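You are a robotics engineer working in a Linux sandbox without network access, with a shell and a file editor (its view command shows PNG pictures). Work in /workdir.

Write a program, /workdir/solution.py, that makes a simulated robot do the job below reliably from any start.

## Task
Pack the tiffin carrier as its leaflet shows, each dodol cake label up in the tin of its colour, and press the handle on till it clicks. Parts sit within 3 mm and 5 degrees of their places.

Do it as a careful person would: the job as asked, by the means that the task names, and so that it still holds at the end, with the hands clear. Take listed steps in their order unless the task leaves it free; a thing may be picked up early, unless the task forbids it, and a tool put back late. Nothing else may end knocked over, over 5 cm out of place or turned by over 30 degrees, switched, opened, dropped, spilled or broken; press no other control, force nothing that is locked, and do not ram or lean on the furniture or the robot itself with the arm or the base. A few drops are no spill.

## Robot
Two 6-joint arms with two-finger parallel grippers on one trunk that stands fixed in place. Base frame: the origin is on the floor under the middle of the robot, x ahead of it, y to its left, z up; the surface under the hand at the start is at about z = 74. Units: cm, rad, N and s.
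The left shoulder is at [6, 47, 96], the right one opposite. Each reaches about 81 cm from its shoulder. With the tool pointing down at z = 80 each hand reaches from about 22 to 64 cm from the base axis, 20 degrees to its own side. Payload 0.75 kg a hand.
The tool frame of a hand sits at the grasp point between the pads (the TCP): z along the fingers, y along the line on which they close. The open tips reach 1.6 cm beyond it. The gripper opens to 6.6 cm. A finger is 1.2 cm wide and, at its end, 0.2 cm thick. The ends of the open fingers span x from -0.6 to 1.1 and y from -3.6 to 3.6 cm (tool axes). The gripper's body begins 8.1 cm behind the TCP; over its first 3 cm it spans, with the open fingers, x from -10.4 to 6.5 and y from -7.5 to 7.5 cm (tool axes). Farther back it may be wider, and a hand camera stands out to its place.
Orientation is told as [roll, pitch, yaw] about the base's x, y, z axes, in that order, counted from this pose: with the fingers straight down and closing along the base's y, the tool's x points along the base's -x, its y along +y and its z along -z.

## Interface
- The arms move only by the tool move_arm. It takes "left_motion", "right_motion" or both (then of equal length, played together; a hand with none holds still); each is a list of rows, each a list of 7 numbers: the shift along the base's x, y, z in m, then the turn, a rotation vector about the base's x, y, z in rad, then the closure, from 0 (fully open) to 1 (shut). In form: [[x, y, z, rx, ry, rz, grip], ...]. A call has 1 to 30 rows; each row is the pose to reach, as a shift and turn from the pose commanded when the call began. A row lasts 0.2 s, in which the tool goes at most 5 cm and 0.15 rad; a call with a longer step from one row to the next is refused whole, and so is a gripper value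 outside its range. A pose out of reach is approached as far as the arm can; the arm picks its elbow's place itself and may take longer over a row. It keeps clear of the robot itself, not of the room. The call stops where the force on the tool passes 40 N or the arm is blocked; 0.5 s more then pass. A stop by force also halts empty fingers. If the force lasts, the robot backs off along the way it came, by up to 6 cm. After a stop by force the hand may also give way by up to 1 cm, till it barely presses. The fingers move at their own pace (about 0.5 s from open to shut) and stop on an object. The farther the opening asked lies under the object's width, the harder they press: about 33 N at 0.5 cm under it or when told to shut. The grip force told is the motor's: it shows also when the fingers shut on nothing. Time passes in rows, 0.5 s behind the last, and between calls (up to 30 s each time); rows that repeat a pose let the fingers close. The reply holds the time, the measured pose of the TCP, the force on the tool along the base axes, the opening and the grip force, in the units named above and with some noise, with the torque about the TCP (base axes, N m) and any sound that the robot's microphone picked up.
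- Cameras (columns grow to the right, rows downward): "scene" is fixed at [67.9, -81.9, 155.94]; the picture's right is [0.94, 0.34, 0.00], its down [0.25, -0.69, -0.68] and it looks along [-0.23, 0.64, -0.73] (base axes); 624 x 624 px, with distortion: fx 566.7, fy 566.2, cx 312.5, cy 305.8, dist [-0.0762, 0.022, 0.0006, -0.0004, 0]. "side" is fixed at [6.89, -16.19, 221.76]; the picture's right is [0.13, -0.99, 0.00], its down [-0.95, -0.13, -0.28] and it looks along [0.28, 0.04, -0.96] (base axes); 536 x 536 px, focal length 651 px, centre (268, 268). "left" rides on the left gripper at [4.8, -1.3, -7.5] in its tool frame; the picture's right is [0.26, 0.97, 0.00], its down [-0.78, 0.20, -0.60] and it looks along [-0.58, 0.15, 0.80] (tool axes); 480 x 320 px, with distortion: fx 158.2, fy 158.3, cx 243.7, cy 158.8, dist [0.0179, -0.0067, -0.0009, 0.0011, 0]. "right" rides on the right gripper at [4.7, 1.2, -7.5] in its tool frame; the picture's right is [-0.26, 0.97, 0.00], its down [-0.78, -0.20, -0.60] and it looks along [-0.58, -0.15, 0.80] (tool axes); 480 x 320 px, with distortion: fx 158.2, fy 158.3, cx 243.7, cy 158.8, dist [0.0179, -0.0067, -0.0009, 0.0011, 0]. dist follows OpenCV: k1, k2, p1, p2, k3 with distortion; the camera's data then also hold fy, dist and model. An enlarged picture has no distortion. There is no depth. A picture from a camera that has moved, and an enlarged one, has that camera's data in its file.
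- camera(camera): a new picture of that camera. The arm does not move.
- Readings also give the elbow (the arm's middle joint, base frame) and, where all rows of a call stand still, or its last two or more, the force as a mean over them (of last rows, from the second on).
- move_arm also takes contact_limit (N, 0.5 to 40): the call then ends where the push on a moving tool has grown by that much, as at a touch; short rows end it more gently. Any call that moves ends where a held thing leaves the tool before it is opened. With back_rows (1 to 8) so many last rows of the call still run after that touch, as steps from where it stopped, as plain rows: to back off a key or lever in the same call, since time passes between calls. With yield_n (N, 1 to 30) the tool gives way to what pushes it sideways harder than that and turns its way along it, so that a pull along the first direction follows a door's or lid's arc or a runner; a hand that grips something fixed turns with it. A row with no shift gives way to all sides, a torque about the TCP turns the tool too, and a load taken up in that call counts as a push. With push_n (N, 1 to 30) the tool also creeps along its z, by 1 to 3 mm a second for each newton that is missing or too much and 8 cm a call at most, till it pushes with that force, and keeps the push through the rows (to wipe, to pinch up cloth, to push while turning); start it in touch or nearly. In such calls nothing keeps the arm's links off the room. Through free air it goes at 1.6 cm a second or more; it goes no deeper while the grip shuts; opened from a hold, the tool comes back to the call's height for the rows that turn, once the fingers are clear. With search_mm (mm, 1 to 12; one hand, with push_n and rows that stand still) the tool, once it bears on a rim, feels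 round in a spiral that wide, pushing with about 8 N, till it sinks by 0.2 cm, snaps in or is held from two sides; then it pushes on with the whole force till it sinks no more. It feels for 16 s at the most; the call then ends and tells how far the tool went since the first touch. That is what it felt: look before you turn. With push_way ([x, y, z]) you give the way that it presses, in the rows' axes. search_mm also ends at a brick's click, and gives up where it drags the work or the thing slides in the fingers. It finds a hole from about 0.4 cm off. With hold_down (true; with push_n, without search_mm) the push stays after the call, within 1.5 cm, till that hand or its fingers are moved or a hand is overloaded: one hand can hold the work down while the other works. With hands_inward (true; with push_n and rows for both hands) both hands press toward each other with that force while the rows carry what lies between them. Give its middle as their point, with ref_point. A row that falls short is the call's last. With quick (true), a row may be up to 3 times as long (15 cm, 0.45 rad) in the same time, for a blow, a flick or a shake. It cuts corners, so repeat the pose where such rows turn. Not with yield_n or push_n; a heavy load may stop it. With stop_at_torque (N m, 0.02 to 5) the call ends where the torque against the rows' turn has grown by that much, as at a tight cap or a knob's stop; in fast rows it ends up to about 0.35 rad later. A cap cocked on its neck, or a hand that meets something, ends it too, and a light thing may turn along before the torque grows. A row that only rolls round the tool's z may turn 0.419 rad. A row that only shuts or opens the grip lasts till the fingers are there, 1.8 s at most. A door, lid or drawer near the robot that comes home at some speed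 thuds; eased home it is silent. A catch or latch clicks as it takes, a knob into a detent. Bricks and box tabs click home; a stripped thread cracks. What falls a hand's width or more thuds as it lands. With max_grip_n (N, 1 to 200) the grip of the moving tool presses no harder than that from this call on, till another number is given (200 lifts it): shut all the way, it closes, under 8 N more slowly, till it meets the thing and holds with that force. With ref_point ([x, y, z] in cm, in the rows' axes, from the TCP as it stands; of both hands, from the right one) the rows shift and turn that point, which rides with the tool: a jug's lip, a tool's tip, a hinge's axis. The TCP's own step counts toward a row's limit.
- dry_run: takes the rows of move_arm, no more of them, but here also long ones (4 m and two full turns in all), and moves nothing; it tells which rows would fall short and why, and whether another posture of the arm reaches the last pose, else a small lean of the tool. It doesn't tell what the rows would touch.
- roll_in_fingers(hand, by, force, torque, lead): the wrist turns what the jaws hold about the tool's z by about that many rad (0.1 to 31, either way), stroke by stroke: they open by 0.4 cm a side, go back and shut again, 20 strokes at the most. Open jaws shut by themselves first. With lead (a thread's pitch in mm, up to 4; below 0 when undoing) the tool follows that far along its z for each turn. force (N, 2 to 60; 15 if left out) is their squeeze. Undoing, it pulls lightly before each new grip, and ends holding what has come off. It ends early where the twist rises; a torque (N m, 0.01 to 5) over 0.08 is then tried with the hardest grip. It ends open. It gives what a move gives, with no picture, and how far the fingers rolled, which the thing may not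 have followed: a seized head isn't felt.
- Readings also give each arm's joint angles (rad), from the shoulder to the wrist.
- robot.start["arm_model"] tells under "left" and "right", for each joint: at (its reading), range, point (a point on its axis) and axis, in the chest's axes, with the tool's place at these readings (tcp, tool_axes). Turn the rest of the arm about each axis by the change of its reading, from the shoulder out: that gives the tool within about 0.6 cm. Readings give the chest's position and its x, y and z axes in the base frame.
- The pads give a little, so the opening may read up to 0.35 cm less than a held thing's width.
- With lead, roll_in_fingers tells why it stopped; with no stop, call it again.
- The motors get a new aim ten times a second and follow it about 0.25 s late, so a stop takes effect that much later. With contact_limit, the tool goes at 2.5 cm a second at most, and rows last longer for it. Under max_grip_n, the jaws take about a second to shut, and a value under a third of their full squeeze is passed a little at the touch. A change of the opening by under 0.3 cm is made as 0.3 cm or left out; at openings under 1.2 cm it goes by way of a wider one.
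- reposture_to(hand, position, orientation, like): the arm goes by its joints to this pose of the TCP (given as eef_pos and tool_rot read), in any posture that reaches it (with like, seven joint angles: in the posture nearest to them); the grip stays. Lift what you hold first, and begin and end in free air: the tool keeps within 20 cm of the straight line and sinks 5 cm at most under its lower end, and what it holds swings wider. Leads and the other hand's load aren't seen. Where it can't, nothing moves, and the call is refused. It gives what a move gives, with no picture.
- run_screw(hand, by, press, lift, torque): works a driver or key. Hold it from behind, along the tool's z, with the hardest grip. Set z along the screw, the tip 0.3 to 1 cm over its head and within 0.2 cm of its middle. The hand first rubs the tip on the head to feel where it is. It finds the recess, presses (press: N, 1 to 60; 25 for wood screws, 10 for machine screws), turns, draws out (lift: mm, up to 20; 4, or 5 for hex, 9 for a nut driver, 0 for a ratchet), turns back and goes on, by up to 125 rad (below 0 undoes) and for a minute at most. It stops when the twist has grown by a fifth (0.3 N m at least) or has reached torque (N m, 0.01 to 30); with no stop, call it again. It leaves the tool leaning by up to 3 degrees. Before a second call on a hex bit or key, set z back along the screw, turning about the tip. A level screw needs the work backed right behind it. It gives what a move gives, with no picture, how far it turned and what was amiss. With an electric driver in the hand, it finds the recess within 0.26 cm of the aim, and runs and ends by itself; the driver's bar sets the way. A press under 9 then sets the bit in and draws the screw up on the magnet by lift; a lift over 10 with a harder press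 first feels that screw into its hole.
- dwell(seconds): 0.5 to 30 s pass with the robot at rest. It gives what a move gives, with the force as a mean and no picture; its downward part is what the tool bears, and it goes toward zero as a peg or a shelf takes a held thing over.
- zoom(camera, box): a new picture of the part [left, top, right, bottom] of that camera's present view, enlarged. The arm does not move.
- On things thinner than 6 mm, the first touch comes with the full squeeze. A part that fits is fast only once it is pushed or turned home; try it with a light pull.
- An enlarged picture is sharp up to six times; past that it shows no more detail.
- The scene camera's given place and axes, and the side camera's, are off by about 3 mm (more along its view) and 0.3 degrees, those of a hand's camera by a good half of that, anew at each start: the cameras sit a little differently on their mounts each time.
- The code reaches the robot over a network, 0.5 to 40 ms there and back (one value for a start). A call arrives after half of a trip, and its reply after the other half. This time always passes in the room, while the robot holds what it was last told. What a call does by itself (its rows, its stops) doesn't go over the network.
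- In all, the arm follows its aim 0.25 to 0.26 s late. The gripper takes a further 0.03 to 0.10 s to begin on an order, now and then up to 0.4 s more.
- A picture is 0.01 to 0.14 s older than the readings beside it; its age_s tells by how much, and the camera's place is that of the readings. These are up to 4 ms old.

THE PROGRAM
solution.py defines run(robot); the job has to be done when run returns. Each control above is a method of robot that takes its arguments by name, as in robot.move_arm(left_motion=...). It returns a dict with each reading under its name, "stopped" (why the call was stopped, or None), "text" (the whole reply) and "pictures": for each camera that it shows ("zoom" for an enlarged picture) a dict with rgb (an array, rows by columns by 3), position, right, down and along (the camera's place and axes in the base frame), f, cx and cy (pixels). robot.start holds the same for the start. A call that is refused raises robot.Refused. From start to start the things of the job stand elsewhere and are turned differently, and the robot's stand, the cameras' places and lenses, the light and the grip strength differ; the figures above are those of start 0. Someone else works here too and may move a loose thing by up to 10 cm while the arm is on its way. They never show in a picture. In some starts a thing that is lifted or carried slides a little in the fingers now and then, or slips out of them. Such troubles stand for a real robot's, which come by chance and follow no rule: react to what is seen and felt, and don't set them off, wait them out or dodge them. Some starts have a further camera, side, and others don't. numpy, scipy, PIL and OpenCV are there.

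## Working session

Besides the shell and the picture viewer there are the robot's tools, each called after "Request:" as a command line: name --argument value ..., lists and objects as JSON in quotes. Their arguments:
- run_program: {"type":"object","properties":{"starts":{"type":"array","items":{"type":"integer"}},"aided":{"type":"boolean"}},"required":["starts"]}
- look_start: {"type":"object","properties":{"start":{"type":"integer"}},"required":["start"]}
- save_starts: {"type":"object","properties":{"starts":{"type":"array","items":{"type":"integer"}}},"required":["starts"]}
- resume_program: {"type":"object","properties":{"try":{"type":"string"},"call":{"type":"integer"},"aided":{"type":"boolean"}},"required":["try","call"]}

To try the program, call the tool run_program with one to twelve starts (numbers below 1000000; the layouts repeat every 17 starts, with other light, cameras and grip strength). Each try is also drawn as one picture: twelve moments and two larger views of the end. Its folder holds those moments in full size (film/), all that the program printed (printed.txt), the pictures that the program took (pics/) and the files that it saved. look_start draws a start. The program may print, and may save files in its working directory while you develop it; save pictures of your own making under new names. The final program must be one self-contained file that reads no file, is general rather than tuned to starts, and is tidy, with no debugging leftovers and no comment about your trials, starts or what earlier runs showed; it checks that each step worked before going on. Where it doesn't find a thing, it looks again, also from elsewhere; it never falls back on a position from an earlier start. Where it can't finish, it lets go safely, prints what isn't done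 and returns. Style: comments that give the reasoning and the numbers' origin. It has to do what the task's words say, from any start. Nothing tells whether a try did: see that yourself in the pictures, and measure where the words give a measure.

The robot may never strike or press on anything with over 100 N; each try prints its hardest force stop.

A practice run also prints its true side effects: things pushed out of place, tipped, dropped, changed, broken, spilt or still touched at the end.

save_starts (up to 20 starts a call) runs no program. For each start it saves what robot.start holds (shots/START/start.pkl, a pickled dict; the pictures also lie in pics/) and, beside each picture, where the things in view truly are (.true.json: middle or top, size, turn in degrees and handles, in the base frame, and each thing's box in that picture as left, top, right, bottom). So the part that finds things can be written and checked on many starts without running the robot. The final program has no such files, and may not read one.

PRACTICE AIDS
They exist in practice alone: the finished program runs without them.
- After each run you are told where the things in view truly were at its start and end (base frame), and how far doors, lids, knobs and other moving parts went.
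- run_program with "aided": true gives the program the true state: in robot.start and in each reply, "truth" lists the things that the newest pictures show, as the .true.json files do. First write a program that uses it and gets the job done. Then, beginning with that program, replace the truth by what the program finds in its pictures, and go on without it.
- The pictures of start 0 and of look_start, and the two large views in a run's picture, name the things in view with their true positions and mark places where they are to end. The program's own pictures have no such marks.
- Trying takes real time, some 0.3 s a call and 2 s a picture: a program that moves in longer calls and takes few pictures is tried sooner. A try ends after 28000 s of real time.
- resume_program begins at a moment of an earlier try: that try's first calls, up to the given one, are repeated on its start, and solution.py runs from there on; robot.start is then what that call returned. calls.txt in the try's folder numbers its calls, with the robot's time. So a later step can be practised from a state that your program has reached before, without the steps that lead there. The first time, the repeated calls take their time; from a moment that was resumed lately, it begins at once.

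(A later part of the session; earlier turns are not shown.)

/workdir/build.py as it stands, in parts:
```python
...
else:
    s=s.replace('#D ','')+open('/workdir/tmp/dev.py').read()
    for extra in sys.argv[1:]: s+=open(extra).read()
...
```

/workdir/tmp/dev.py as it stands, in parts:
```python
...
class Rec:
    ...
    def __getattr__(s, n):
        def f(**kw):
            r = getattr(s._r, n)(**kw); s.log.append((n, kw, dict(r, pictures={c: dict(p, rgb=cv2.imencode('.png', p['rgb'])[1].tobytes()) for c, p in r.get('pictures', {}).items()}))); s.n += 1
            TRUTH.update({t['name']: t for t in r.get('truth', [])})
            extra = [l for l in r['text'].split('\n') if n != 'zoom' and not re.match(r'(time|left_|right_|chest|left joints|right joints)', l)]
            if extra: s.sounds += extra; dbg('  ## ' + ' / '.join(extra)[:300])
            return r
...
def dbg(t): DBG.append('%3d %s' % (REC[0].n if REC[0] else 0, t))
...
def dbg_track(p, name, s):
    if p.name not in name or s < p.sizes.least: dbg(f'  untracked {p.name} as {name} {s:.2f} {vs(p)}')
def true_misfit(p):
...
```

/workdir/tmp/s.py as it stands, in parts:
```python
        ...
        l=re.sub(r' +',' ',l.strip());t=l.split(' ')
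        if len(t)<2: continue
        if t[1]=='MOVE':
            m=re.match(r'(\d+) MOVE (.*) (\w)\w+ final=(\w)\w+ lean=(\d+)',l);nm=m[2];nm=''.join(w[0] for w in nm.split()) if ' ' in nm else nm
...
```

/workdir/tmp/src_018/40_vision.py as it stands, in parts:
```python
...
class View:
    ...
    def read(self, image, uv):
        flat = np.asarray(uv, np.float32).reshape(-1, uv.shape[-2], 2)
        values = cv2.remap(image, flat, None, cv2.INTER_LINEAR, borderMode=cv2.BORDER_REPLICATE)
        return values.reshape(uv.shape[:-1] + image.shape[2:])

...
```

```bash
cd /workdir; cat src/80_work*; cat src/85_pack*
```

```text
# ----------------------------------------------------------------------------
# Moving parts about the table
# ----------------------------------------------------------------------------

LIFT = 3.5  # a part is lifted and lowered straight over this height


class Mover(Cell):
    def __init__(self, robot):
        super().__init__(robot)
        self.taken = None  # the grasp of the latest pick, and where the part lay

    def obstacles(self, arm):
        return np.vstack([arm.other.points] + [part.points for part in self.parts.values() if part is not arm.load])

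    def room(self, arm, T, points):
        """The least room round the hand, its load and the forearm at T."""
        outline, gap = moved(T, arm.shape.hull.vertices), arm_gap(arm, arm.shape, T, points)
        if arm.load:
            hull = arm.load.shape.hull
            outline = np.vstack([outline, moved(T @ arm.hold, hull.vertices)])
            gap = min(gap, hull.distance(moved(inverse(T @ arm.hold), points)).min())
        if self.area is not None:  # what lies beyond is unknown rather than in the way
            gap = min(gap, max(3 - self.beyond(outline).max(), 1.5))
        return min(gap, outline[:, 2].min() - TABLE - BOARD[2] + 1, platform_gap(outline))

    def travel(self, arm, goal):
        """Go to goal by the shortest of some routes that keeps 3.5 cm off everything, or comes nearest to that.

        A route rises and draws in toward the shoulder, swings round it, and goes out and down again.
        """
        def via(T, height, radius, aside):
            T = shifted(T, Z * max(height - T[2, 3], 0) + aside)
            inward = unit((arm.shoulder - T[:3, 3]) * [1, 1, 0])
            T = shifted(T, inward * max(arm.distance(T[:3, 3]) - radius, 0))
            return shifted(T, inward * 1.2 * max(arm.stretch(T) - STRETCH, 0))

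        def route(height, radius, aside=np.zeros(6)):
            a, b = via(start, height, radius, aside[:3]), via(goal, height, radius, aside[3:])
            path = arm.line(a) + arm.sweep(b, start=a) + arm.line(goal, start=b)
            rooms = np.array([self.room(arm, T, points) for T in path])
            unreached = sum(not arm.reaches(T, STRETCH + 1.5, 0.02) for T in path)
            blocked = rooms.min() < min(ends, 1.0) - 0.5
            return blocked, ((3.5 - rooms).clip(0) ** 2).sum() + 3 * unreached + 0.05 * len(path), rooms.min(), path

        start, points = arm.tool, self.obstacles(arm)
        ends = min(self.room(arm, T, points) for T in (start, goal))
        unsure = self.missing or any(part.lost for part in self.parts.values())  # then over the straps' height
        ways = list(itertools.product((98, 104) if unsure else (0, 85, 91, 98, 104), (99, 48, 38)))
        best = min((route(*way) for way in ways), key=lambda found: found[:2])
        if best[2] < min(ends, 2.5) - 0.3:  # tight, so detours to all sides are tried as well
            detours = (route(*way, 5 * draw) for way, draw in zip(itertools.cycle(ways), DRAWS[1:76]))
            best = min(best, *detours, key=lambda found: found[:2])
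        #D dbg(f"  travel {arm.hand} n={len(best[3])} least={best[2]:.1f} ends={ends:.1f} top={max(T[2,3] for T in best[3]):.0f} to {goal[:3,3].round(1)}")
        if best[0]:
            raise Trouble(f"the {arm.hand} arm has no clear way")
        arm.follow(best[3])
        arm.recall(goal)

    def park(self, *arms):
        """The hands go back beside the trunk, where they hide least from the fixed cameras."""
        for arm in arms or self.arms:
            goal = pose(turn(Z * -0.9 * arm.side) @ DOWN, [11, 20 * arm.side, 104])
            if norm((arm.read - goal)[:3, 3]) > 3:
                self.travel(arm, goal)
            if arm.closure and not arm.load:
                arm.grip(FULL_OPENING)

    def look_round(self):
        """Seek the missing parts from elsewhere: with the fixed cameras past an arm in a new place,
        and with that hand's camera from over the carrier's height."""
        for (y, yaw), arm in itertools.product(((46, 0), (22, -0.3)), self.arms):
            if self.missing:
                self.travel(arm, pose(turn(Z * yaw * arm.side) @ DOWN, [35, y * arm.side, 102]))
                if len(self.boards) < 2:
                    self.find_boards()
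                self.search([look for camera in self.cameras for look in self.tiles(camera)])
                if self.missing and self.parts:
                    self.search_by_hand(arm)
                self.park()
        self.mark_area()
        #D dbg_parts(self, "look round")

    def search_by_hand(self, arm):
        """The nearest known part tells where the camera truly is; without that, its word is too rough."""
        known = min(self.parts.values(), key=lambda part: norm(part.middle - arm.tool[:3, 3]))
        view = self.hand_view(arm, known.points, 4)
        score, T = find(self.screened(view, known.points), known, 4.5)
        if score > known.sizes.least:
            arm.learn(known.T @ inverse(T) @ view.T)
            middles = corners((36, 60), arm.tool[1, 3] + np.array([-24, 0, 24]), [TABLE])
            self.search([(self.hand_view(arm, middle[None], 18, SURE), middle, 14) for middle in middles])

    def sight(self, arm, part, reach, spin):
        """Look at a lying part from over it; that tells where the tool truly is."""
        view = self.screened(self.hand_view(arm, part.points, reach), part.points)
        score, T = find(view, part, reach + 0.5, 0.08, spin)
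        #D dbg(f"  sight {part.name} {score:.2f} d={fmt(difference(part.T,T))}")
        if score < SEEN + 0.05 or norm((T - part.T)[:3, 3]) > reach + 1:
            self.misses.append((part.kind, part.middle))
            part.lost = True
            raise Trouble(f"the {arm.hand} hand's camera does not show the {part.name} where it was")
        turned = spin_between(part.T, T) * part.keyed
        if abs(turned) > 6 * DEG:  # more than the tool is ever off
            part.T = spun(part.T, turned)
        view.T = part.T @ inverse(T) @ view.T
        part.prior, part.doubt, part.sighted = part.T, part.doubts(0.6, 2 * DEG), True
        part.doubt[2:5] = (0.05, 0.3 * DEG, 0.3 * DEG) if part.level else (0.3, 3 * DEG, 3 * DEG)
        adjust([view], [part], 0.15, 4)
        arm.learn(view.T)
        #D dbg(f"     err={fmt(arm.error)} {vs(part)}")
        if abs(turned) > 15 * DEG:
            raise Trouble(f"the {part.name} is turned otherwise than the survey showed")

    def shut_on(self, arm, part, grasp):
        """The last 2.2 cm along the fingers, which are then shut."""
        arm.settle(backed(part.T @ grasp.approach, 2.2), 0.15, 3)
        arm.go(part.T @ grasp.approach, 1.0)
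        #D dbg(f"  at grasp d={fmt(difference(part.T@grasp.approach,arm.tool))}")
        arm.grip(0, part.sizes.force)
        #D dbg(f"  opening {arm.opening} force {self.robot.log[-1][2][arm.hand+'_finger_force']}")
        if not grasp.width[0] < arm.opening < grasp.width[1]:
            raise Trouble(f"the fingers shut to {arm.opening} cm, so not on the {part.name}")

    def grasp(self, arm, part, grasp):
        """Come in along the fingers, looking twice, and shut them on the part."""
        self.travel(arm, backed(part.T @ grasp.approach, grasp.hover))
        arm.grip(FULL_OPENING)
        for distance, reach, spin in ((grasp.hover, 3.0, math.pi / 2), (4.0, 1.0, 0)):
            arm.settle(backed(part.T @ grasp.approach, distance), 0.3, 2)
            self.sight(arm, part, reach, spin)
        arm.grip(part.sizes.opening)
        self.shut_on(arm, part, grasp)

    def pick(self, arm, part, grasp):
        self.grasp(arm, part, grasp)
        self.taken = grasp, part.T
        arm.load, arm.hold, part.level = part, inverse(grasp.held), False
        arm.go(shifted(arm.tool, LIFT * Z), 1.0)
        if not self.check_hold(arm):
            raise Trouble(f"the {part.name} does not show in the fingers")

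    def check_hold(self, arm):
        """See by the hand's own camera how the part lies in the fingers; False if it doesn't show there."""
        part, view = arm.load, self.hand_view(arm, arm.load.points, 1.5)
        score, T = find(view, part, 1.5, 0.1)
        if score < SEEN + 0.15:  # it may have swung in the fingers
            score, T = max((score, T), seek(view, part, part.doubts(0.4, 0.25), 2.5, 200), key=lambda fit: fit[0])
        #D dbg(f"  hold {part.name} {score:.2f} d={fmt(difference(part.T,T))} {vs(part)}")
        if score > SEEN:
            part.T, arm.hold = T, inverse(view.T) @ T
        return score > SEEN

    def tool_for(self, arm, grasp, goal):
        """The tool's pose that brings its load to goal.

        A cake that hangs a little askew is left so, and so is any part if levelling it takes the
        arm out of reach. Its lowest edge then comes to goal's foot, and it settles when it is let go.
        """
        tool, part = goal @ inverse(arm.hold), arm.load
        if part.kind != "cake" and arm.reaches(tool, STRETCH + 0.5, 0.05):
            return tool
        R = (goal @ grasp.held)[:3, :3]
        off = moved(goal, part.footprint) - moved(arm.hold, part.footprint) @ R.T
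        return pose(R, [*off.mean(0)[:2], off[:, 2].max()])

    def put(self, arm, grasp, goal):
        part = arm.load
        self.travel(arm, shifted(self.tool_for(arm, grasp, goal), LIFT * Z))
        self.check_hold(arm)
        tool = self.tool_for(arm, grasp, goal)
        arm.settle(shifted(tool, 1.5 * Z), 0.2, 3)
        # The tool's height is known to a few millimetres, and the arm gives 1 mm for each newton.
        arm.go(shifted(tool, Z * (0.1 if part.kind == "cake" else -0.25)), 0.5)
        #D dbg(f"  put d={fmt(difference(tool,arm.tool))}")
        arm.load, part.T = None, goal
        arm.grip(part.sizes.opening)
        arm.go(backed(arm.tool, 6), 1.5)


# ----------------------------------------------------------------------------
# Packing the carrier
# ----------------------------------------------------------------------------

STILL = doubts(0.03, 0.03, 0.001, 0.001)  # of a camera that has not moved since its last picture
# The pushes tried on the handle, up to just under the 40 N at which a call is stopped.
PUSHES = (12, 16, 20, 25, 30, 36)


def standing(T):
    """The carrier's pose with any tipping taken out: a push on its straps rocks it on its foot."""
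    return upright(moved(T, -TIN_HEIGHT * Z) + TIN_HEIGHT * Z, yaw_of(T))


def gates(part):
    """The heights over its seat at which a part is looked at, and how far off it may be there."""
    tips, top = STRAP_TOP - SEATS[part.name], entry_height(part)
    if part.kind == "cake":  # the fingers clear the tin's wall by 2 mm; nothing but the arm centres a cake
        rim = -FLOOR + 1
        above = np.linspace(top, rim, 1 + math.ceil((top - rim) / 6))[:-1]
        return [(h, 0.3) for h in above] + [(rim, 0.16), (1.2, 0.2), (0.1, 0.09)]
    if part.kind == "lid":  # its skirt has 1.6 mm of play in the rim
        return [(top, 0.3), (2.2, 0.16), (SKIRT + 0.3, 0.1)]
    if part.kind == "handle":
        return [(top, 0.25), (tips + 0.4, 0.11)]
    # The wall clears the straps by 6 mm, and a lug's funnel takes in a tip that is 2.5 mm off.
    tips -= LUG_BOTTOM
    threaded = np.linspace(tips - 1.4, 1.0, 1 + math.ceil((tips - 2.4) / 3.5))
    return [(top, 0.25), (tips + 1.6, 0.2), (tips + 0.4, 0.12)] + [(h, 0.3) for h in threaded]


def threaded(part, height):
    """Whether, at this height over its seat, a tin's lugs are on the straps."""
    return part.kind == "tin" and SEATS[part.name] + height + LUG_BOTTOM < STRAP_TOP


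def misfit(part, goal):
    """How far part lies beside goal and over it, and by what angle it is tilted. A cake is judged by its foot."""
    keys = np.outer([0] if part.round else [-STRAP, STRAP], X) - Z * CAKE_HEIGHT * (part.kind == "cake")
    off, tilt = moved(part.T, keys) - moved(goal, keys), tilt_of(inverse(goal) @ part.T)
    dip = CAKE_RADIUS * math.sin(tilt) * (part.kind == "cake")
    return norm(off[:, :2], axis=1).max(), off[:, 2].mean() - dip, tilt


def offness(part, goal):
    """One measure of a held part's misfit, in cm; its height and tilt matter less than its place."""
    beside, over, tilt = misfit(part, goal)
    return max(beside, abs(over) / 2.5, 3 * tilt * (part.kind != "cake"))


def seated(part, goal, tries):
    """The task allows 3 mm and 5 degrees. The pictures tell a cake's place in its tin to 0.5 mm, and the tin
    has 1 mm of play; each try that has failed makes do with more. Other parts centre themselves if they lie flat."""
    beside, over, tilt = misfit(part, goal)
    if part.kind == "cake":
        return beside < 0.16 + 0.02 * tries and over < 0.4
    return beside < 0.35 and abs(over) < 0.35 and tilt < 3.5 * DEG


class Packer(Mover):
    def __init__(self, robot):
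        super().__init__(robot)
        self.site = None
        self.entered = False  # the part that is due may be in the carrier
        self.faults = []  # what had to be left amiss

    @property
    def due(self):
        return list(SEATS)[len(self.packed)]

    def place(self, seat, height=0):
        """Height over seat, which is told in the carrier's axes."""
        return shifted(standing(self.carrier.T) @ seat, Z * height)

    def observer_pose(self, part, tool):
        """Where the left hand's camera sees both straps side by side, from 20 to 30 cm off,
        and much of part while the right tool takes it to the pose tool."""
        left, right, axis = self.left, self.right, self.carrier.T[:3, 3]
        way, hold = way_in(part, tool), inverse(right.tool if right.load else tool) @ part.T
        held = moved(hold, part.shape.cloud[::3])
        towards = bearing(left.shoulder - axis)
        towards += wrap(yaw_of(self.carrier.T) + math.pi / 2 - towards, math.pi)
        sight, poses, costs = unit([-0.33, 0.1, 0.94]), [], []  # it looks past the fingers that way
        for distance, height, aside in itertools.product((23, 26, 29, 33, 38), (107, 103),
                                                         (0, -15, 15, -30, 30, -50, 50)):
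            eye = axis * [1, 1, 0] + distance * heading(towards + aside * DEG) + height * Z
            hidden = np.mean([right.shape.hides(held, moved(inverse(T), eye), 0.3) for T in way[1:]])
            look = unit(axis + 11 * Z - eye)
            for roll in np.arange(0, 360, 20) * DEG:
                R = turn(look * roll) @ swing(sight, look)
                poses.append(pose(R, eye - R @ left.mount[:3, 3]))
                costs.append(0.06 * distance - 0.02 * height + abs(aside) / 100 + 1.5 * hidden)
        points = np.vstack([self.obstacles(left)] + [moved(T, right.shape.hedge) for T in way[:2]])
        for k, in by_cost(left.effort(np.array(poses)) + costs, len(poses)):
            if left.reaches(poses[k]) and self.room(left, poses[k], points) > 2.9:
                return poses[k]
        raise Trouble("the left hand's camera cannot get a view of the carrier")
< truncated lines 280-313 >
...   part.prior, part.doubt = part.T, part.doubts(0.6, 4 * DEG)
        if part.kind == "cake":  # it hangs within about 2 degrees of level, which is closer than its edges tell
            part.prior, part.doubt = upright(part.T[:3, 3], yaw_of(part.T)), part.doubts(0.6, 1.5 * DEG)
        free = far, near, carrier, part

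        def fitted(poses):
            for item, T in zip(free, poses):
                item.T = T
            adjust([far, near], [carrier, part], 0.25)
            return [match(view, body) for view in (far, near) for body in (carrier, part)], [k.T for k in free]

        # Edges are only caught from 2 mm off, so fresh starts are tried beside what was expected.
        starts = [[item.T for item in free]]
        if first:
            far.T = carrier.T @ inverse(seen) @ far.T
        else:
            carrier.T = seen
        starts += [[far.T, tool, carrier.T, T] for tool, T in self.guesses(far, near, part, steady)]
        fits = [fitted(poses) for poses in starts]
        scores, poses = max(fits, key=lambda fit: sum(fit[0]) + 0.02 * (fit is fits[0]))
        #D dbg_watch(free, poses, scores, fits)
        for body, score in ((carrier, max(scores[0], scores[2]) + 0.05), (part, max(scores[1], scores[3]))):
            if score < SEEN:
                carrier.T, part.T = starts[0][2:]
                raise Trouble(f"the hands' cameras lost sight of the {body.name}")
        for item, T in zip(free, poses):
            item.T = T
        left.learn(far.T)
        right.learn(near.T)
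        right.hold, carrier.sighted = inverse(near.T) @ part.T, True
        return far, near

    def come_over(self, part, tool, height):
        """Bring the right tool to height over its pose at part's seat, and the left one to where it can watch."""
        self.travel(self.right, shifted(tool, Z * height))
        self.entered = True
        self.travel(self.left, self.observer_pose(part, tool))
        return self.watch(part, first=True)

    def withdraw(self):
        """Take the right tool, with what it may hold, straight out from between the straps."""
        arm = self.right
        low = np.vstack([moved(arm.tool, arm.shape.hull.vertices), *([arm.load.points] if arm.load else [])])
        rise = self.carrier.T[2, 3] + STRAP_TOP + 2 - low[:, 2].min()
        if arm.tool[2, 2] > -0.7 and not arm.load:  # a level tool is drawn back instead
            arm.go(backed(arm.tool, 5), 1.5)
        elif rise > 0.5:
            arm.go(shifted(arm.tool, rise * Z), 1.5)

    def back_off(self, arm):
        """After trouble: open fingers that carry nothing, and get clear of the table or the carrier."""
        if not arm.load:
            if arm.closure == 1:  # inside a tin there is room for little more than a cake's width
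                arm.grip(arm.opening + 0.5 if arm.opening > 5 else min(arm.opening + 2.5, 4.5))
            if arm.closure or arm.tool[2, 3] < TABLE + 10:
                arm.go(backed(arm.tool, 3), 1.5)
        if arm is self.right and self.entered:
            self.withdraw()

    def put_back(self, arm):
        if arm.load:
            self.entered = False
            self.park(arm.other)
            self.put(arm, *self.taken)

    def check_grasp(self, grasp):
        """A part that has shifted much in the fingers leaves them no room in the carrier. Each failure
        so far widens the limits by a third, lest a part that always hangs askew is never tried."""
        part, hold = self.right.load, self.right.hold
        slid = norm(moved(inverse(hold), PAD * Z) - moved(grasp.held, PAD * Z))
        swung = tilt_of(grasp.held @ hold) if part.round else norm(rotvec((grasp.held @ hold)[:3, :3]))
        most = (0.7, 9 * DEG) if part.kind == "cake" else (1.3, 15 * DEG)
        slack = 1 + sum(name == part.name for name, _, _ in self.failures) / 3
        #D dbg(f"  grasp slid {slid:.2f} swung {swung/DEG:.0f}")
        if slid > most[0] * slack or swung > most[1] * slack:
            raise Trouble(f"the {part.name} has shifted in the fingers")

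    def steer(self, part, grasp, goal, tolerance):
        """Correct by the readings till the held part is well within tolerance of goal."""
        arm = self.right
        for k in range(8):
            tool, over = self.tool_for(arm, grasp, goal), misfit(part, goal)[1]
            if k and abs(over) < 0.15:  # if it rests on something, each correction would press it harder
                tool[2, 3] = arm.tool[2, 3]
            arm.go(tool, 1.0)
            if offness(part, goal) < 0.7 * tolerance:
                break

    def lower(self, part, grasp, seat, stops):
        """Lower the held part to seat, correcting by sight at each of stops; let go and look."""
        arm, k, tries = self.right, 0, 0
        for _ in range(len(stops) + 20):
            height, tolerance = stops[k]
            if threaded(part, height):  # against the straps, corrections would only wind the arm up
                arm.go(self.tool_for(arm, grasp, self.place(seat, height)), 1.0)
            else:
                self.steer(part, grasp, self.place(seat, height), tolerance)
            self.watch(part)
            _, over, tilt = misfit(part, self.place(seat, height))
            #D dbg(f"  gate {k} h={height:.1f} {_:.2f} {over:.2f} t{tilt/DEG:.1f} c{tilt_of(self.carrier.T)/DEG:.1f}")
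            if threaded(part, height) and (over > 0.7 or tilt > 7 * DEG):  # caught on a strap
                k, tries = max(k - 1, 0), 0
            elif offness(part, self.place(seat, height)) < tolerance * (1 + tries / 4):
                k, tries = k + 1, 0
            else:
                tries += 1
            if k == len(stops):
                break
        else:
            raise Trouble(f"the {part.name} does not line up with the carrier")
        if part.kind != "cake":  # a further move would put a cake 1 mm off again; it is let go where it is
            arm.go(self.tool_for(arm, grasp, self.place(seat, 0 if part.kind == "handle" else -0.2)), 0.4)
        #D dbg(f"  down {np.round(misfit(part,self.place(seat)),2)} {true_misfit(part)}")
        arm.load, part.T = None, self.place(seat)
        arm.grip(arm.opening + 0.55 if part.kind == "cake" else part.sizes.opening)
        arm.go(backed(arm.tool, 2), 0.7)
        self.withdraw()
        self.watch(part)
        #D dbg(f"  released {np.round(misfit(part,self.place(seat)),2)} {true_misfit(part)}")

    def reseat(self, part, grasp, seat, aim):
        """Take a part that lies badly in the carrier once more, and lower it anew to aim."""
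        arm = self.right
        if part.round:  # its turn is unknown, and the tool's must be the one that passes the straps
            part.T = spun(part.T, spin_between(part.T, self.place(seat)))
        arm.grip(2 * CAKE_RADIUS + 0.7 if part.kind == "cake" else part.sizes.opening)
        arm.settle(backed(self.place(seat) @ grasp.held, 4.5), 0.2)
        self.watch(part)
        #D dbg(f"NOTE reseat {np.round(misfit(part,self.place(seat)),2)} {true_misfit(part)}")
        beside, over, _ = misfit(part, self.place(seat))
        # Round a cake that lies farther off there is no room for the fingers.
        if not seated(part, self.place(seat), -1) and (part.kind != "cake" or beside < 0.7):
            self.shut_on(arm, part, grasp)
            arm.load, arm.hold = part, inverse(grasp.held)
            stops = gates(part)
            above = [k for k, (height, _) in enumerate(stops) if height > over + 0.5 * (part.kind != "cake") - 0.2]
            arm.go(shifted(arm.tool, 0.5 * Z), 0.5)
            self.watch(part)
            self.lower(part, grasp, aim, stops[max(above, default=0):])
        self.withdraw()

    def press(self, handle, seat):
        """Take the perched handle from above and push, harder each time, till it clicks."""
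        arm, handle.level = self.right, True
        handle.T = self.place(seat, misfit(handle, self.place(seat))[1])
        options = [grasp_at(GRIP_HEIGHT * Z, tool_axes(roll), (1.4, 2.1), 0) for roll in (0, 180)]
        self.grasp(arm, handle, min(options, key=lambda option: arm.effort(handle.T @ option.held)))
        for force in PUSHES:
            if not arm.clicks:
                arm.follow([arm.tool], 10, push_n=force)
                #D dbg(f"  press {force} {arm.clicks} z={arm.read[2,3]:.2f} o={arm.opening} {true_misfit(handle)}")
        arm.follow([arm.tool], 10, push_n=2)  # opened under load, the tool would jump down
        arm.grip(handle.sizes.opening)
        arm.go(backed(arm.tool, 7), 1.5)
        handle.T = self.place(seat)
        self.watch(handle)
        if not arm.clicks:
            raise Trouble("the handle has not clicked")

    def finish(self, part, grasp, seat):
        """See to it that a part which lies in the carrier is on its seat."""
        locked = part.kind == "handle" and self.right.clicks
        aim = seat
        for tries in range(5 if part.kind == "cake" else 3):
            if locked or seated(part, self.place(seat), tries):
                break
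            if part.kind == "cake" and tries:  # it has missed twice, so part of the miss is likely to come again
                aim = shifted(aim, (seat - inverse(standing(self.carrier.T)) @ part.T)[:3, 3] * [0.5, 0.5, 0])
            self.reseat(part, grasp, seat, aim)
        if part.kind == "handle" and not self.right.clicks:
            self.press(part, seat)
        beside, over, tilt = misfit(part, self.place(seat))
        #D dbg(f"DONE {part.name} {np.round([beside,over,tilt/DEG],2)} {true_misfit(part)}")
        if max(beside, abs(over)) > 0.4 or tilt > 6 * DEG:  # the task's limits and what the pictures are unsure of
            self.faults.append(f"the {part.name} lies {10 * beside:.0f} mm beside and {10 * over:.0f} mm over"
                               f" its place, tilted by {tilt / DEG:.0f} degrees")
        del self.parts[part.name]
        self.packed, self.entered = (*self.packed, part.name), False
        self.carrier.shape = carrier_shape(self.packed)
        print(f"Packed the {part.name}.")

    def pack(self, part, grasp, seat):
        arm, seat = self.right, inverse(standing(self.carrier.T)) @ seat
        self.pick(arm, part, grasp)
        self.check_grasp(grasp)
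        self.come_over(part, self.tool_for(arm, grasp, self.place(seat)), entry_height(part))
        self.check_grasp(grasp)
        arm.clicks = 0
        self.lower(part, grasp, seat, gates(part))
        self.finish(part, grasp, seat)

    def look_inside(self):
        """The part that is due was let go, or slipped, over the carrier: if it is in there, go on from that."""
        part, planner = Part(self.due, np.eye(4)), Planner(self)
        grasp = min(grasps(part.kind, True), key=lambda grasp: planner.seat(part, grasp)[0])
        cost, part.T = planner.seat(part, grasp)
        seat, views = inverse(standing(self.carrier.T)) @ part.T, ()
        self.parts[part.name] = part
        if np.isfinite(cost):
            with contextlib.suppress(Trouble):
                views = self.come_over(part, backed(part.T @ grasp.held, 7 * (part.kind == "handle")), entry_height(part))
        if not any(part.kind == "handle" or part.name in name_costs(view, part) for view in views):
            self.entered, part.lost = False, True
            raise Trouble(f"the {part.name} does not show in the carrier")
        self.finish(part, grasp, seat)

    def choose_move(self):
        if self.site is None and not self.packed:
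            self.site = Planner(self).choose_site()
        planner = Planner(self, self.site)
        move = planner.next_move() or planner.make_room()
        if not move:
            self.site = None
            raise Trouble(f"neither hand has a way to move the {self.due if planner.sited else 'base'}")
        return move

    def step(self, troubled):
        """Look at the table and do one move; after trouble, clear that up first."""
        if troubled:
            for arm in (self.right, self.left):
                self.back_off(arm)
                self.put_back(arm)
            if self.entered:
                self.look_inside()
                return
        self.park()
        self.survey()
        if self.missing:
            self.look_round()
        if "base" in self.missing:
            raise Trouble("no camera shows the base")
        if self.due in self.missing:
            self.entered = bool(self.packed) or Planner(self, self.site).sited
            raise Trouble(f"no camera shows the {self.due} on the table")
        # A picture of the one part tells its tilt far better than the survey, and the grasp follows from that.
        part = self.parts[self.choose_move().name]
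        self.track(part, (self.fixed_view(camera, part.points, 2.5) for camera in self.cameras))
        move = self.choose_move()
        part = self.parts[move.name]
        #D dbg(f"MOVE {move.name} {move.arm.hand} final={move.final} lean={math.acos(-(part.T@move.grasp.approach)[2,2])/DEG:.0f} level={part.level} {part.T[:3,3].round(1)} -> {move.goal[:3,3].round(1)} {vs(part)}")
        attempt = part.name, move.arm, part.T @ move.grasp.approach
        try:
            if move.final:
                self.pack(part, move.grasp, move.goal)
            else:
                self.pick(move.arm, part, move.grasp)
                self.put(move.arm, move.grasp, move.goal)
        except Trouble:
            self.failures.append(attempt)
            raise

    def leave(self, troubled):
        """Put down whatever is still held, and take the hands away."""
        for arm in (self.right, self.left) if troubled else ():
            with contextlib.suppress(Trouble):
                self.back_off(arm)
                self.put_back(arm)
            if arm.load:  # with no way back, it is lowered where it is till it touches something
                with contextlib.suppress(Trouble):
                    arm.go(shifted(arm.tool, Z * (TABLE - arm.load.points[:, 2].min())), 1.0, contact_limit=6)
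                arm.load = None
                with contextlib.suppress(Trouble):
                    self.back_off(arm)
        try:
            self.park()
        except Trouble as trouble:
            self.faults.append(f"the hands are not parked, as {trouble}")


def run(robot):
    packer, troubled, idle = Packer(robot), False, 0
    # Bringing the base to its site may take several moves and setbacks; twenty without a part packed lead nowhere.
    while len(packer.packed) < len(SEATS) and idle < 20:
        before = packer.packed
        try:
            packer.step(troubled)
            troubled = False
        except Trouble as trouble:
            #D dbg(f"TROUBLE {trouble}"); idle += 3
            print(f"Setback: {trouble}.")
            troubled = True
        idle = idle + 1 if packer.packed == before else 0
    packer.leave(troubled)
    for fault in packer.faults + [f"the {name} is not packed" for name in SEATS if name not in packer.packed]:
        print(f"Not done: {fault}.")
```

```bash
cd /workdir; python - <<'E'
import re
s=open('tmp/dev.py').read()
s=s.replace("r'(time|left_|right_|chest|left joints|right joints)'","r'(time|left_|right_|chest|left joints|right joints|stops so far)'")
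s=s.replace("""    if p.name not in name or s < p.sizes.least: dbg(""","""    if (p.name not in name and (name or p.kind != 'base')) or s < p.sizes.least: dbg(""")
open('tmp/dev.py','w').write(s)
s=open('tmp/s.py').read()
s=s.replace("        if len(t)<2: continue\n","        if len(t)<2 or (t[1]=='##' and t[2]=='stops') or 'untracked base as {}' in l: continue\n        l=re.sub(r' / stops so far.*','',l)\n")
open('tmp/s.py','w').write(s)
E
python tmp/s.py 018 | cut -c1-260 | head -70; cat tmp/d.sh
```

```text
101 | lid/r pc/r handle/r base/r GC:7<0> yt/l YT:8<1> YC:6<1> rt/l 
  354 untracked red tin as {'purple tin': np.float64(0.0)} 0.63 vs[0.3 0.3 0.1 t0/0 y-0]
  354 survey: boards=2 missing=['red tin']
  399 look round: boards=2 missing=[]
   RT:7<1> RC 
  551 NOTE reseat [ 0.37 -0. 0.01] true[0.2 -0.2 0.0 t0]
  570 NOTE reseat [ 0.19 -0.01 0.02] true[0.1 -0.1 0.0 t0]
  :16<0> pt/l PT:6<1> PC:5<1> LID:4<1> HANDLE p12 p16 p20 p25*:2<0> n=834
103 | lid/r 
  35 untracked yellow cake as {'green cake': 27.90642306906661, 'yellow cake': 0.0, 'red cake': 35.9999999999999
   base/r 
  63 untracked yellow cake as {'green cake': 27.911313484512338, 'yellow cake': 0.0, 'red cake': 35.999999999999
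   GC:7<1> 
  126 untracked yellow cake as {'green cake': 28.841544268333056, 'yellow cake': 0.0, 'red cake': 35.99999999999
   yt/l 
  155 untracked purple cake as {'purple cake': 0.0} 0.39 vs[-0.3 0.3 -0.0 t0/0 y0]
  155 untracked yellow cake as {'green cake': 28.952084049860538, 'yellow cake': 0.0, 'red cake': 35.99999999999
   YT:8<1> 
  213 untracked yellow cake as {'green cake': 27.824774987728276, 'yellow cake': 0.0, 'red cake': 35.99999999999
   YC:7<0> rt/l RT:6<1> RC:8<1> pt/l PT:5<1> PC 
  528 T right arm stopped in row 3 (right hand): the force on the tool passed its limit at 40 N (the readings ar
   PC 
  679 NOTE reseat [ 0.73 -0.09 0. ] true[0.5 -0.6 0.0 t0]
  685 NOTE reseat [ 0.71 -0.27 0.01] true[0.5 -0.6 0.0 t0]
  690 NOTE reseat [ 0.76 -0.06 0. ] true[0.5 -0.6 0.0 t0]
  696 NOTE reseat [ 1.53 -0.41 0.02] true[0.5 -0.6 0.0 t0]
  701 NOTE reseat [ 1.63 -0.42 0.02] true[0.5 -0.6 0.0 t0]
  :16<8> LID 
  724 T right arm stopped in row 5 (right hand): the held thing left the tool; the commanded pose is now the mea
   LID 
  796 NOTE reseat [0.17 0.14 0.11] true[0.1 -0.1 -0.1 t0]
  :10<2> handle/r HANDLE 
  902 T fingers shut to 1.38 cm, so not on the handle
  921 T fingers shut to 1.4 cm, so not on the handle
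  938 T fingers shut to 1.38 cm, so not on the handle
  955 T fingers shut to 1.38 cm, so not on the handle
  973 T fingers shut to 1.38 cm, so not on the handle
   n=978
104 | rc/r base/r pc/r gc/r GC 
  160 NOTE reseat [ 0.2 -0.03 0.02] true[0.1 -0.1 0.0 t0]
  :8<1> pt/r yt/l yt/l YT:8<1> YC:6<1> rt/l rt/l RT:7<1> RC 
  491 T right arm stopped in row 7 (right hand): the held thing left the tool; the commanded pose is now the mea
   RC:8<1> PT 
  579 T right arm stopped in row 6 (right hand): the held thing left the tool; the commanded pose is now the mea
  591 untracked purple tin as {'yellow tin': np.float64(6.961931685783567), 'red tin': np.float64(0.0)} 0.79 vs[
   PT 
  602 T right arm stopped in row 5 (right hand): the held thing left the tool; the commanded pose is now the mea
   PT:5<1> pc/r PC:4<1> LID:3<1> HANDLE p12 p16 p20*:2<0> n=833
106 | lid/r gc/r base/r GC 
  152 NOTE reseat [0.15 0.17 0.01] true[0.1 0.0 0.0 t0]
  173 NOTE reseat [0.11 0.21 0.01] true[0.2 0.0 0.0 t0]
  :11<2> yt/l YT 
  430 T yellow tin does not line up with the carrier
   YT 
  449 T yellow tin is turned otherwise than the survey showed
   yt/r YT:24<1> YC 
  663 NOTE reseat [ 0.1 -0.05 0.01] true[-0.1 0.0 0.0 t0]
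  :8<1> rt/l RT:7<1> RC:5<1> pt/r PT 
  866 T hands' cameras lost sight of the purple tin
   PT 
  1075 T purple tin does not line up with the carrier
  1091 untracked purple tin as {'purple tin': 0.0} 0.53 vs[0.1 0.4 0.1 t0/0 y-17]
   PT:15<1> PC:5<2> LID 
  1253 T right arm stopped in row 7 (right hand): the held thing left the tool; the commanded pose is now the me
   LID:4<1> HANDLE p12*:4<1> n=1373
107 | yc/r 
  28 T right arm stopped in row 4 (right hand): the force on the tool passed its limit at 43 N (the readings are
   yc/r rc/r base/r GC:7<1> yt/l YT:9<0> YC:6<0> rt/l RT:6<0> RC:6<0> pt/l PT:6<1> PC:4<0> LID:3<1> HANDLE p12 p16*:2<0> n=653
5012 | lid/r 
  41 untracked yellow cake as {'yellow cake': 0.0, 'red cake': 36.0} 0.35 vs[0.6 0.3 -0.0 t11/12 y0]
#!/bin/sh
# d.sh RUN [regex]  : filtered debug log
grep -E "${2:-MOVE|TROUBLE|##|watch|gate|down|released|press|Error|cpu}" /workdir/runs/$1/dbg.txt | cut -c1-${3:-170} | tr -s ' '
```

```bash
cd /workdir; sed -n 95,135p src/85_pack.py; cat src/20_arm.py
```

```text
        points = np.vstack([self.obstacles(left)] + [moved(T, right.shape.hedge) for T in way[:2]])
        for k, in by_cost(left.effort(np.array(poses)) + costs, len(poses)):
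            if left.reaches(poses[k]) and self.room(left, poses[k], points) > 2.9:
                return poses[k]
        raise Trouble("the left hand's camera cannot get a view of the carrier")

    def guesses(self, far, near, part, steady):
        """Poses of the right tool and the part, pieced together from what each view shows by itself."""
        reach = 1.0 if steady else 2.0
        hold = inverse(near.T) @ find(near, part, reach)[1]
        aside = find(far, part, reach)[1][:3, 3]
        # The tool placed by the part as the left hand sees it, or by the carrier as the right one does.
        by_part = shifted(near.T, aside - (near.T @ hold)[:3, 3])
        tool = self.carrier.T @ inverse(find(near, self.carrier, reach, 0.025 if steady else 0.04)[1]) @ near.T
        found = [(T, T @ hold) for T in (by_part, tool)]
        # Or by both: the part slid along the right hand's line of sight, and all swung about the top rim's
        # middle, which hardly changes that hand's picture, till the part is on the left hand's line of sight.
        hub = moved(self.carrier.T, Z * PITCH * sum(name.endswith("tin") for name in self.packed))
        lines = (tool @ near.mount)[:3, 3], (tool @ hold)[:3, 3], far.camera[:3, 3], aside
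        for here, there in ((lines[1], aside), (crossing(*lines), crossing(*lines[2:], *lines[:2]))):
            R = swing(here - hub, there - hub)
            about = pose(R, hub - R @ hub)
            found.append((about @ tool, about @ pose((tool @ hold)[:3, :3], here)))
        return found

    def watch(self, part, first=False):
        """Fit the carrier, the part and both tools to a picture from each hand, and give these views."""
        left, right, carrier, reach = self.left, self.right, self.carrier, 3.5 if first else 1.0
        both = np.vstack([carrier.points, part.points])
        far = self.screened(self.hand_view(left, both, reach, TOOL_DOUBT if first else STILL), both)
        top = both[norm(both - part.T[:3, 3], axis=1) < 9]
        steady = right.load and not first
        near = self.screened(self.hand_view(right, top, 1.5, TOOL_DOUBT / (2 if steady else 1)), top)
        far.screens.append((right.shape, near, 0.2))
        seen = find(far, carrier, reach, 0.04, math.pi / 2 * first)[1]
        if first and abs(spin_between(carrier.T, seen)) > 6 * DEG:  # more than the tool is ever off
            carrier.T = spun(carrier.T, spin_between(carrier.T, seen))
        carrier.prior, carrier.doubt = standing(carrier.T), doubts(0.3, 0.05, 0.5 * DEG, 2 * DEG)
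        part.prior, part.doubt = part.T, part.doubts(0.6, 4 * DEG)
        if part.kind == "cake":  # it hangs within about 2 degrees of level, which is closer than its edges tell
            part.prior, part.doubt = upright(part.T[:3, 3], yaw_of(part.T)), part.doubts(0.6, 1.5 * DEG)

# ----------------------------------------------------------------------------
# The arms
# ----------------------------------------------------------------------------

FULL_OPENING = 6.6
# Link lengths, from the joint points of robot.start["arm_model"].
UPPER_ARM, FOREARM, WRIST_TO_TCP = np.array([5.96, 0, 30.0]), 30.0, 20.0
FOREARM_RADIUS = 3.2
LINK_TO_TOOL = np.array([[0, 0, 1.0], [0, 1, 0], [-1, 0, 0]])
JOINTS = [0, 1, 3, 4, 5, 6]  # the third of the seven readings is a fixed joint
# Friction makes each joint trail its command. This is that lag, measured by stepping the
# joints to and fro, less its scatter: a correction should fall short rather than overshoot.
JOINT_LAG = np.array([1.5, 11.5, 5.5, 2, 2, 0.5]) / 1000
JOINT_MARGIN = np.array([0.15, 0.07, 0.15, 0.3, 0.25, 0.35])  # to the joints' ends, for corrections
STRETCH = 58.5  # the arm is straight at 60.6 from shoulder to wrist; the rest is for corrections


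class Arm:
    """One arm: its kinematics, and moves that make up for the joints' friction.

    The tool lies some degrees and millimetres from where the motors read it.
    That error is learnt from pictures, and all poses given here are true ones.
    Rows are always reckoned from the latest reading, so a stopped call leaves
    nothing out of step.
    """

    def __init__(self, robot, hand):
        self.robot, self.hand, self.other = robot, hand, None
        self.note(robot.start)
        model = robot.start["arm_model"][hand]
        self.shoulder = np.array(model["point"][1]) + robot.start["chest position"]
        self.limits = np.array(model["range"])[JOINTS]
        self.side = 1 if hand == "left" else -1
        self.mirror = np.array([-self.side, 1, 1, -self.side, 1, -self.side])
        self.mount = inverse(self.read) @ camera_pose(robot.start["pictures"][hand])
        self.trailing = np.zeros(6)  # -1..1: on which side of its play each joint lies
        self.error, self.errors = np.zeros(6), []
        self.closure, self.clicks = 0.0, 0
        self.load, self.hold = None, np.eye(4)  # the part in the fingers, its pose in tool axes

    def note(self, reply):
        R = Rotation.from_euler("xyz", reply[self.hand + "_tool_rot"]).as_matrix()
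        self.read = pose(R @ DOWN, reply[self.hand + "_eef_pos"])
        self.angles = np.array(reply[self.hand + "_joint angles"])[JOINTS]
        self.opening = reply[self.hand + "_opening"]

    def command(self, rows, **options):
        try:
            reply = self.robot.move_arm(**{self.hand + "_motion": rows}, **options)
        except self.robot.Refused as refusal:
            raise Trouble(f"a move of the {self.hand} arm was refused: {refusal}") from refusal
        for arm in (self, self.other):
            arm.note(reply)
        self.carry()
        self.clicks += any(sound in str(reply.get("heard")) for sound in ("click", "snap"))
        if self.load and "left the tool" in str(reply["stopped"]):
            self.load.T[2, 3], self.load.lost = TABLE + self.load.sizes.rest, True
            self.load = None
        if reply["stopped"]:
            raise Trouble(f"the {self.hand} arm {reply['stopped']}")

    def carry(self):
        if self.load:
            self.load.T = self.tool @ self.hold

    @property
    def tool(self):
        return nudged(self.read, self.error)

    @property
    def shape(self):
        return gripper_shape(round(self.opening, 1), self.side)

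    @property
    def points(self):
        """Points on the hand and the arm's links, for the other arm to keep clear of."""
        elbow, wrist, _ = self.links(self.angles)
        bones = np.vstack([np.linspace(self.shoulder, elbow, 8), np.linspace(elbow, wrist, 12)])
        return np.vstack([moved(self.tool, self.shape.hedge)]
                         + [bones + FOREARM_RADIUS * k * way for way in (X, Y, Z) for k in (-1, 1)])

    @property
    def body(self):
        """The arm as it may hide things from a fixed camera."""
        shape, block = Shape(), corners(*[(-FOREARM_RADIUS, FOREARM_RADIUS)] * 3)
        joints = self.shoulder, *self.links(self.angles)[:2]
        shape.solids = [Solid(np.vstack([block + a, block + b])) for a, b in zip(joints, joints[1:])]
        shape.solids += [Solid(moved(self.tool, solid.vertices)) for solid in self.shape.solids]
        return Body(shape, np.eye(4))

    def learn(self, true):
        self.error = difference(self.read, true)
        self.errors.append((true, self.error))

    def recall(self, goal):
        """Take on the error last seen in the posture most like goal's; less, the less alike."""
        def apart(entry):
            return norm(entry[0][:3, 3] - goal[:3, 3]) + 30 * norm(entry[0][:3, 2] - goal[:3, 2])
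        if self.errors:
            nearest = min(reversed(self.errors), key=lambda entry: apart(entry) // 5)
            self.error = nearest[1] * math.exp(-(apart(nearest) / 50) ** 2)
            self.carry()

    def links(self, q):
        """Elbow, wrist and tool pose at joint angles q."""
        q = q * self.mirror
        waist = turn(Z * q[0])
        fore = waist @ turn(Y * (q[1] + q[2] - math.pi / 2))
        hand = fore @ turn(X * q[3]) @ turn(Y * q[4]) @ turn(X * q[5])
        elbow = self.shoulder + waist @ turn(Y * q[1]) @ UPPER_ARM
        wrist = elbow + FOREARM * fore[:, 0]
        return elbow, wrist, pose(hand @ LINK_TO_TOOL, wrist + WRIST_TO_TCP * hand[:, 0])

    def stretch(self, T):
        """Distance from shoulder to wrist, for one pose or an array of them."""
        return norm(T[..., :3, 3] - WRIST_TO_TCP * T[..., :3, 2] - self.shoulder, axis=-1)

    def distance(self, points):
        """How far points lie from the shoulder, seen from above."""
        return norm((points - self.shoulder)[..., :2], axis=-1)

    def effort(self, T):
        """How awkward an array of poses is, from the stretch and the roll; infinite out of reach."""
        out = unit((T[..., :3, 3] - self.shoulder) * [1, 1, 0])
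        natural = unit(np.cross(np.cross(Z, out), T[..., :3, 2]))  # the tool's x in the middle of its roll
        roll = np.arccos(np.clip((natural * T[..., :3, 0]).sum(-1), -1, 1))
        stretch = self.stretch(T)
        return np.where(stretch < STRETCH, 0.04 * (stretch - 54).clip(0) + 0.02 * roll ** 2, np.inf)

    def solve(self, T, near=None):
        """Joint angles for a tool pose, elbow up; with near, the wrist posture next to it."""
        w = T[:3, 3] - WRIST_TO_TCP * T[:3, 2] - self.shoulder
        upper = norm(UPPER_ARM)
        d = np.clip(norm(w), 5, upper + FOREARM - 1e-3)
        waist, rise = math.atan2(w[1], w[0]), math.atan2(w[2], math.hypot(w[0], w[1]))
        shoulder = (math.atan2(UPPER_ARM[2], UPPER_ARM[0]) - rise
                    - math.acos((upper ** 2 + d * d - FOREARM ** 2) / (2 * upper * d)))
        dip = math.acos((FOREARM ** 2 + d * d - upper ** 2) / (2 * FOREARM * d)) - rise
        W = (turn(Z * waist) @ turn(Y * dip)).T @ T[:3, :3] @ LINK_TO_TOOL.T
        q = self.mirror * [waist, shoulder, dip - shoulder + math.pi / 2,
                           math.atan2(W[1, 0], -W[2, 0]), math.acos(np.clip(W[0, 0], -1, 1)),
                           math.atan2(W[0, 1], W[0, 2])]
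        if near is not None:
            flipped = q * [1, 1, 1, 1, -1, 1] + [0, 0, 0, math.pi, 0, math.pi]
            q = min((near + wrap(k - near) for k in (q, flipped)), key=lambda k: norm(k - near))
        return q

    def reaches(self, T, stretch=STRETCH, margin=JOINT_MARGIN):
        """Whether T can be held with room for corrections, the wrist bent well off straight."""
        if not 22 < self.stretch(T) < stretch:
            return False
        q = self.solve(T)
        return bool(np.all(q > self.limits[:, 0] + margin) and np.all(q < self.limits[:, 1] - margin)
                    and q[4] > 0.25 and abs(q[3]) < 2.0)

    def posture(self, T, near):
        """Joint angles for T or, at the edge of the reach, for a pose just inside it.

        A row out of reach ends its call, and at a nearly straight elbow the joints' friction reads as 40 N.
        """
        inward = unit(self.shoulder - backed(T, WRIST_TO_TCP)[:3, 3])
        T = shifted(T, inward * max(self.stretch(T) - STRETCH - 0.7, 0))
        return self.solve(T, near).clip(self.limits[:, 0] + 0.04, self.limits[:, 1] - 0.04)

    def follow(self, path, rest=2, **options):
        """Go through the poses of path, one to a row, and stay for rest more rows."""
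        path = [nudged(T, -self.error) for T in list(path) + [path[-1]] * rest]
        while path:
            q = self.solve(self.read, self.angles)
            origin, rows = self.links(q + JOINT_LAG * self.trailing)[2], [np.zeros(6)]
            # A call takes 30 rows of up to 5 cm and 0.15 rad; its rotation vectors must not wrap at half a turn.
            while path and len(rows) < 28 and norm(rows[-1][3:]) < 2.2:
                aim = path.pop(0)
                ahead = self.posture(aim, q)
                # A joint counts as having turned round once it is to go back by 2 mrad.
                self.trailing = np.clip(self.trailing + (ahead - q) / 0.001, -1, 1)
                q = ahead
                row = difference(origin, self.links(q + JOINT_LAG * self.trailing)[2])
                count = math.ceil(max(norm((row - rows[-1])[:3]) / 4.9, norm((row - rows[-1])[3:]) / 0.145, 1))
                rows += list(np.linspace(rows[-1], row, count + 1)[1:])
            self.command([[*map(float, row[:3] / 100), *map(float, row[3:]), self.closure] for row in rows[1:31]],
                         **options)
            # The tool comes to rest up to 2 cm off its command; a push moves it by design.
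            short = difference(self.read, aim)
            if not options and max(norm(short[:3]) / 4, norm(short[3:]) / 0.35) > 1:
                raise Trouble(f"the {self.hand} arm fell {norm(short[:3]):.0f} cm short")

    def line(self, goal, step=3.0, start=None):
        """Poses along the straight line to goal, step cm or 0.12 rad apart."""
        start = self.tool if start is None else start
        d = difference(start, goal)
        count = max(1, math.ceil(max(norm(d[:3]) / step, norm(d[3:]) / 0.12)))
        return [nudged(start, d * k / count) for k in range(1, count + 1)]

    def sweep(self, goal, step=3.0, start=None):
        """Poses on an arc round the shoulder to goal; the tool turns as the joints would."""
        start = self.tool if start is None else start
        a, b = self.solve(start), self.solve(goal)
        ends = [T[:3, 3] - self.shoulder for T in (start, goal)]
        ends = [np.array([math.hypot(*p[:2]), bearing(p), p[2]]) for p in ends]
        radial, around, rise = ends[1] - ends[0]
        length = norm([radial, around * max(ends[0][0], ends[1][0]), rise])
        count = max(1, math.ceil(max(length / step, np.abs(b - a).max() / 0.11,
                                     norm(difference(start, goal)[3:]) / 0.11)))
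        path = []
        for share in np.arange(1, count + 1) / count:
            radius, angle, z = ends[0] + share * (ends[1] - ends[0])
            path.append(pose(self.links(a + share * (b - a))[2][:3, :3],
                             self.shoulder + radius * heading(angle) + z * Z))
        return path

    def go(self, goal, step=3.0, **options):
        self.follow(self.line(goal, step), **options)

    def settle(self, goal, within, tries=4):
        """Go to goal and correct till the readings are within so many cm of it.

        Each try ends about 1 mm off, by chance, however small or slow its step.
        """
        for _ in range(tries):
            d = difference(self.tool, goal)
            if max(norm(d[:2]), abs(d[2]) / 2, 5 * norm(d[3:])) < within:
                break
            self.go(goal, 1.5)

    def grip(self, opening, force=200):
        self.closure = float(np.clip(1 - opening / FULL_OPENING, 0, 1))
        self.command([[0, 0, 0, 0, 0, 0, self.closure]] * 3, max_grip_n=force)
```

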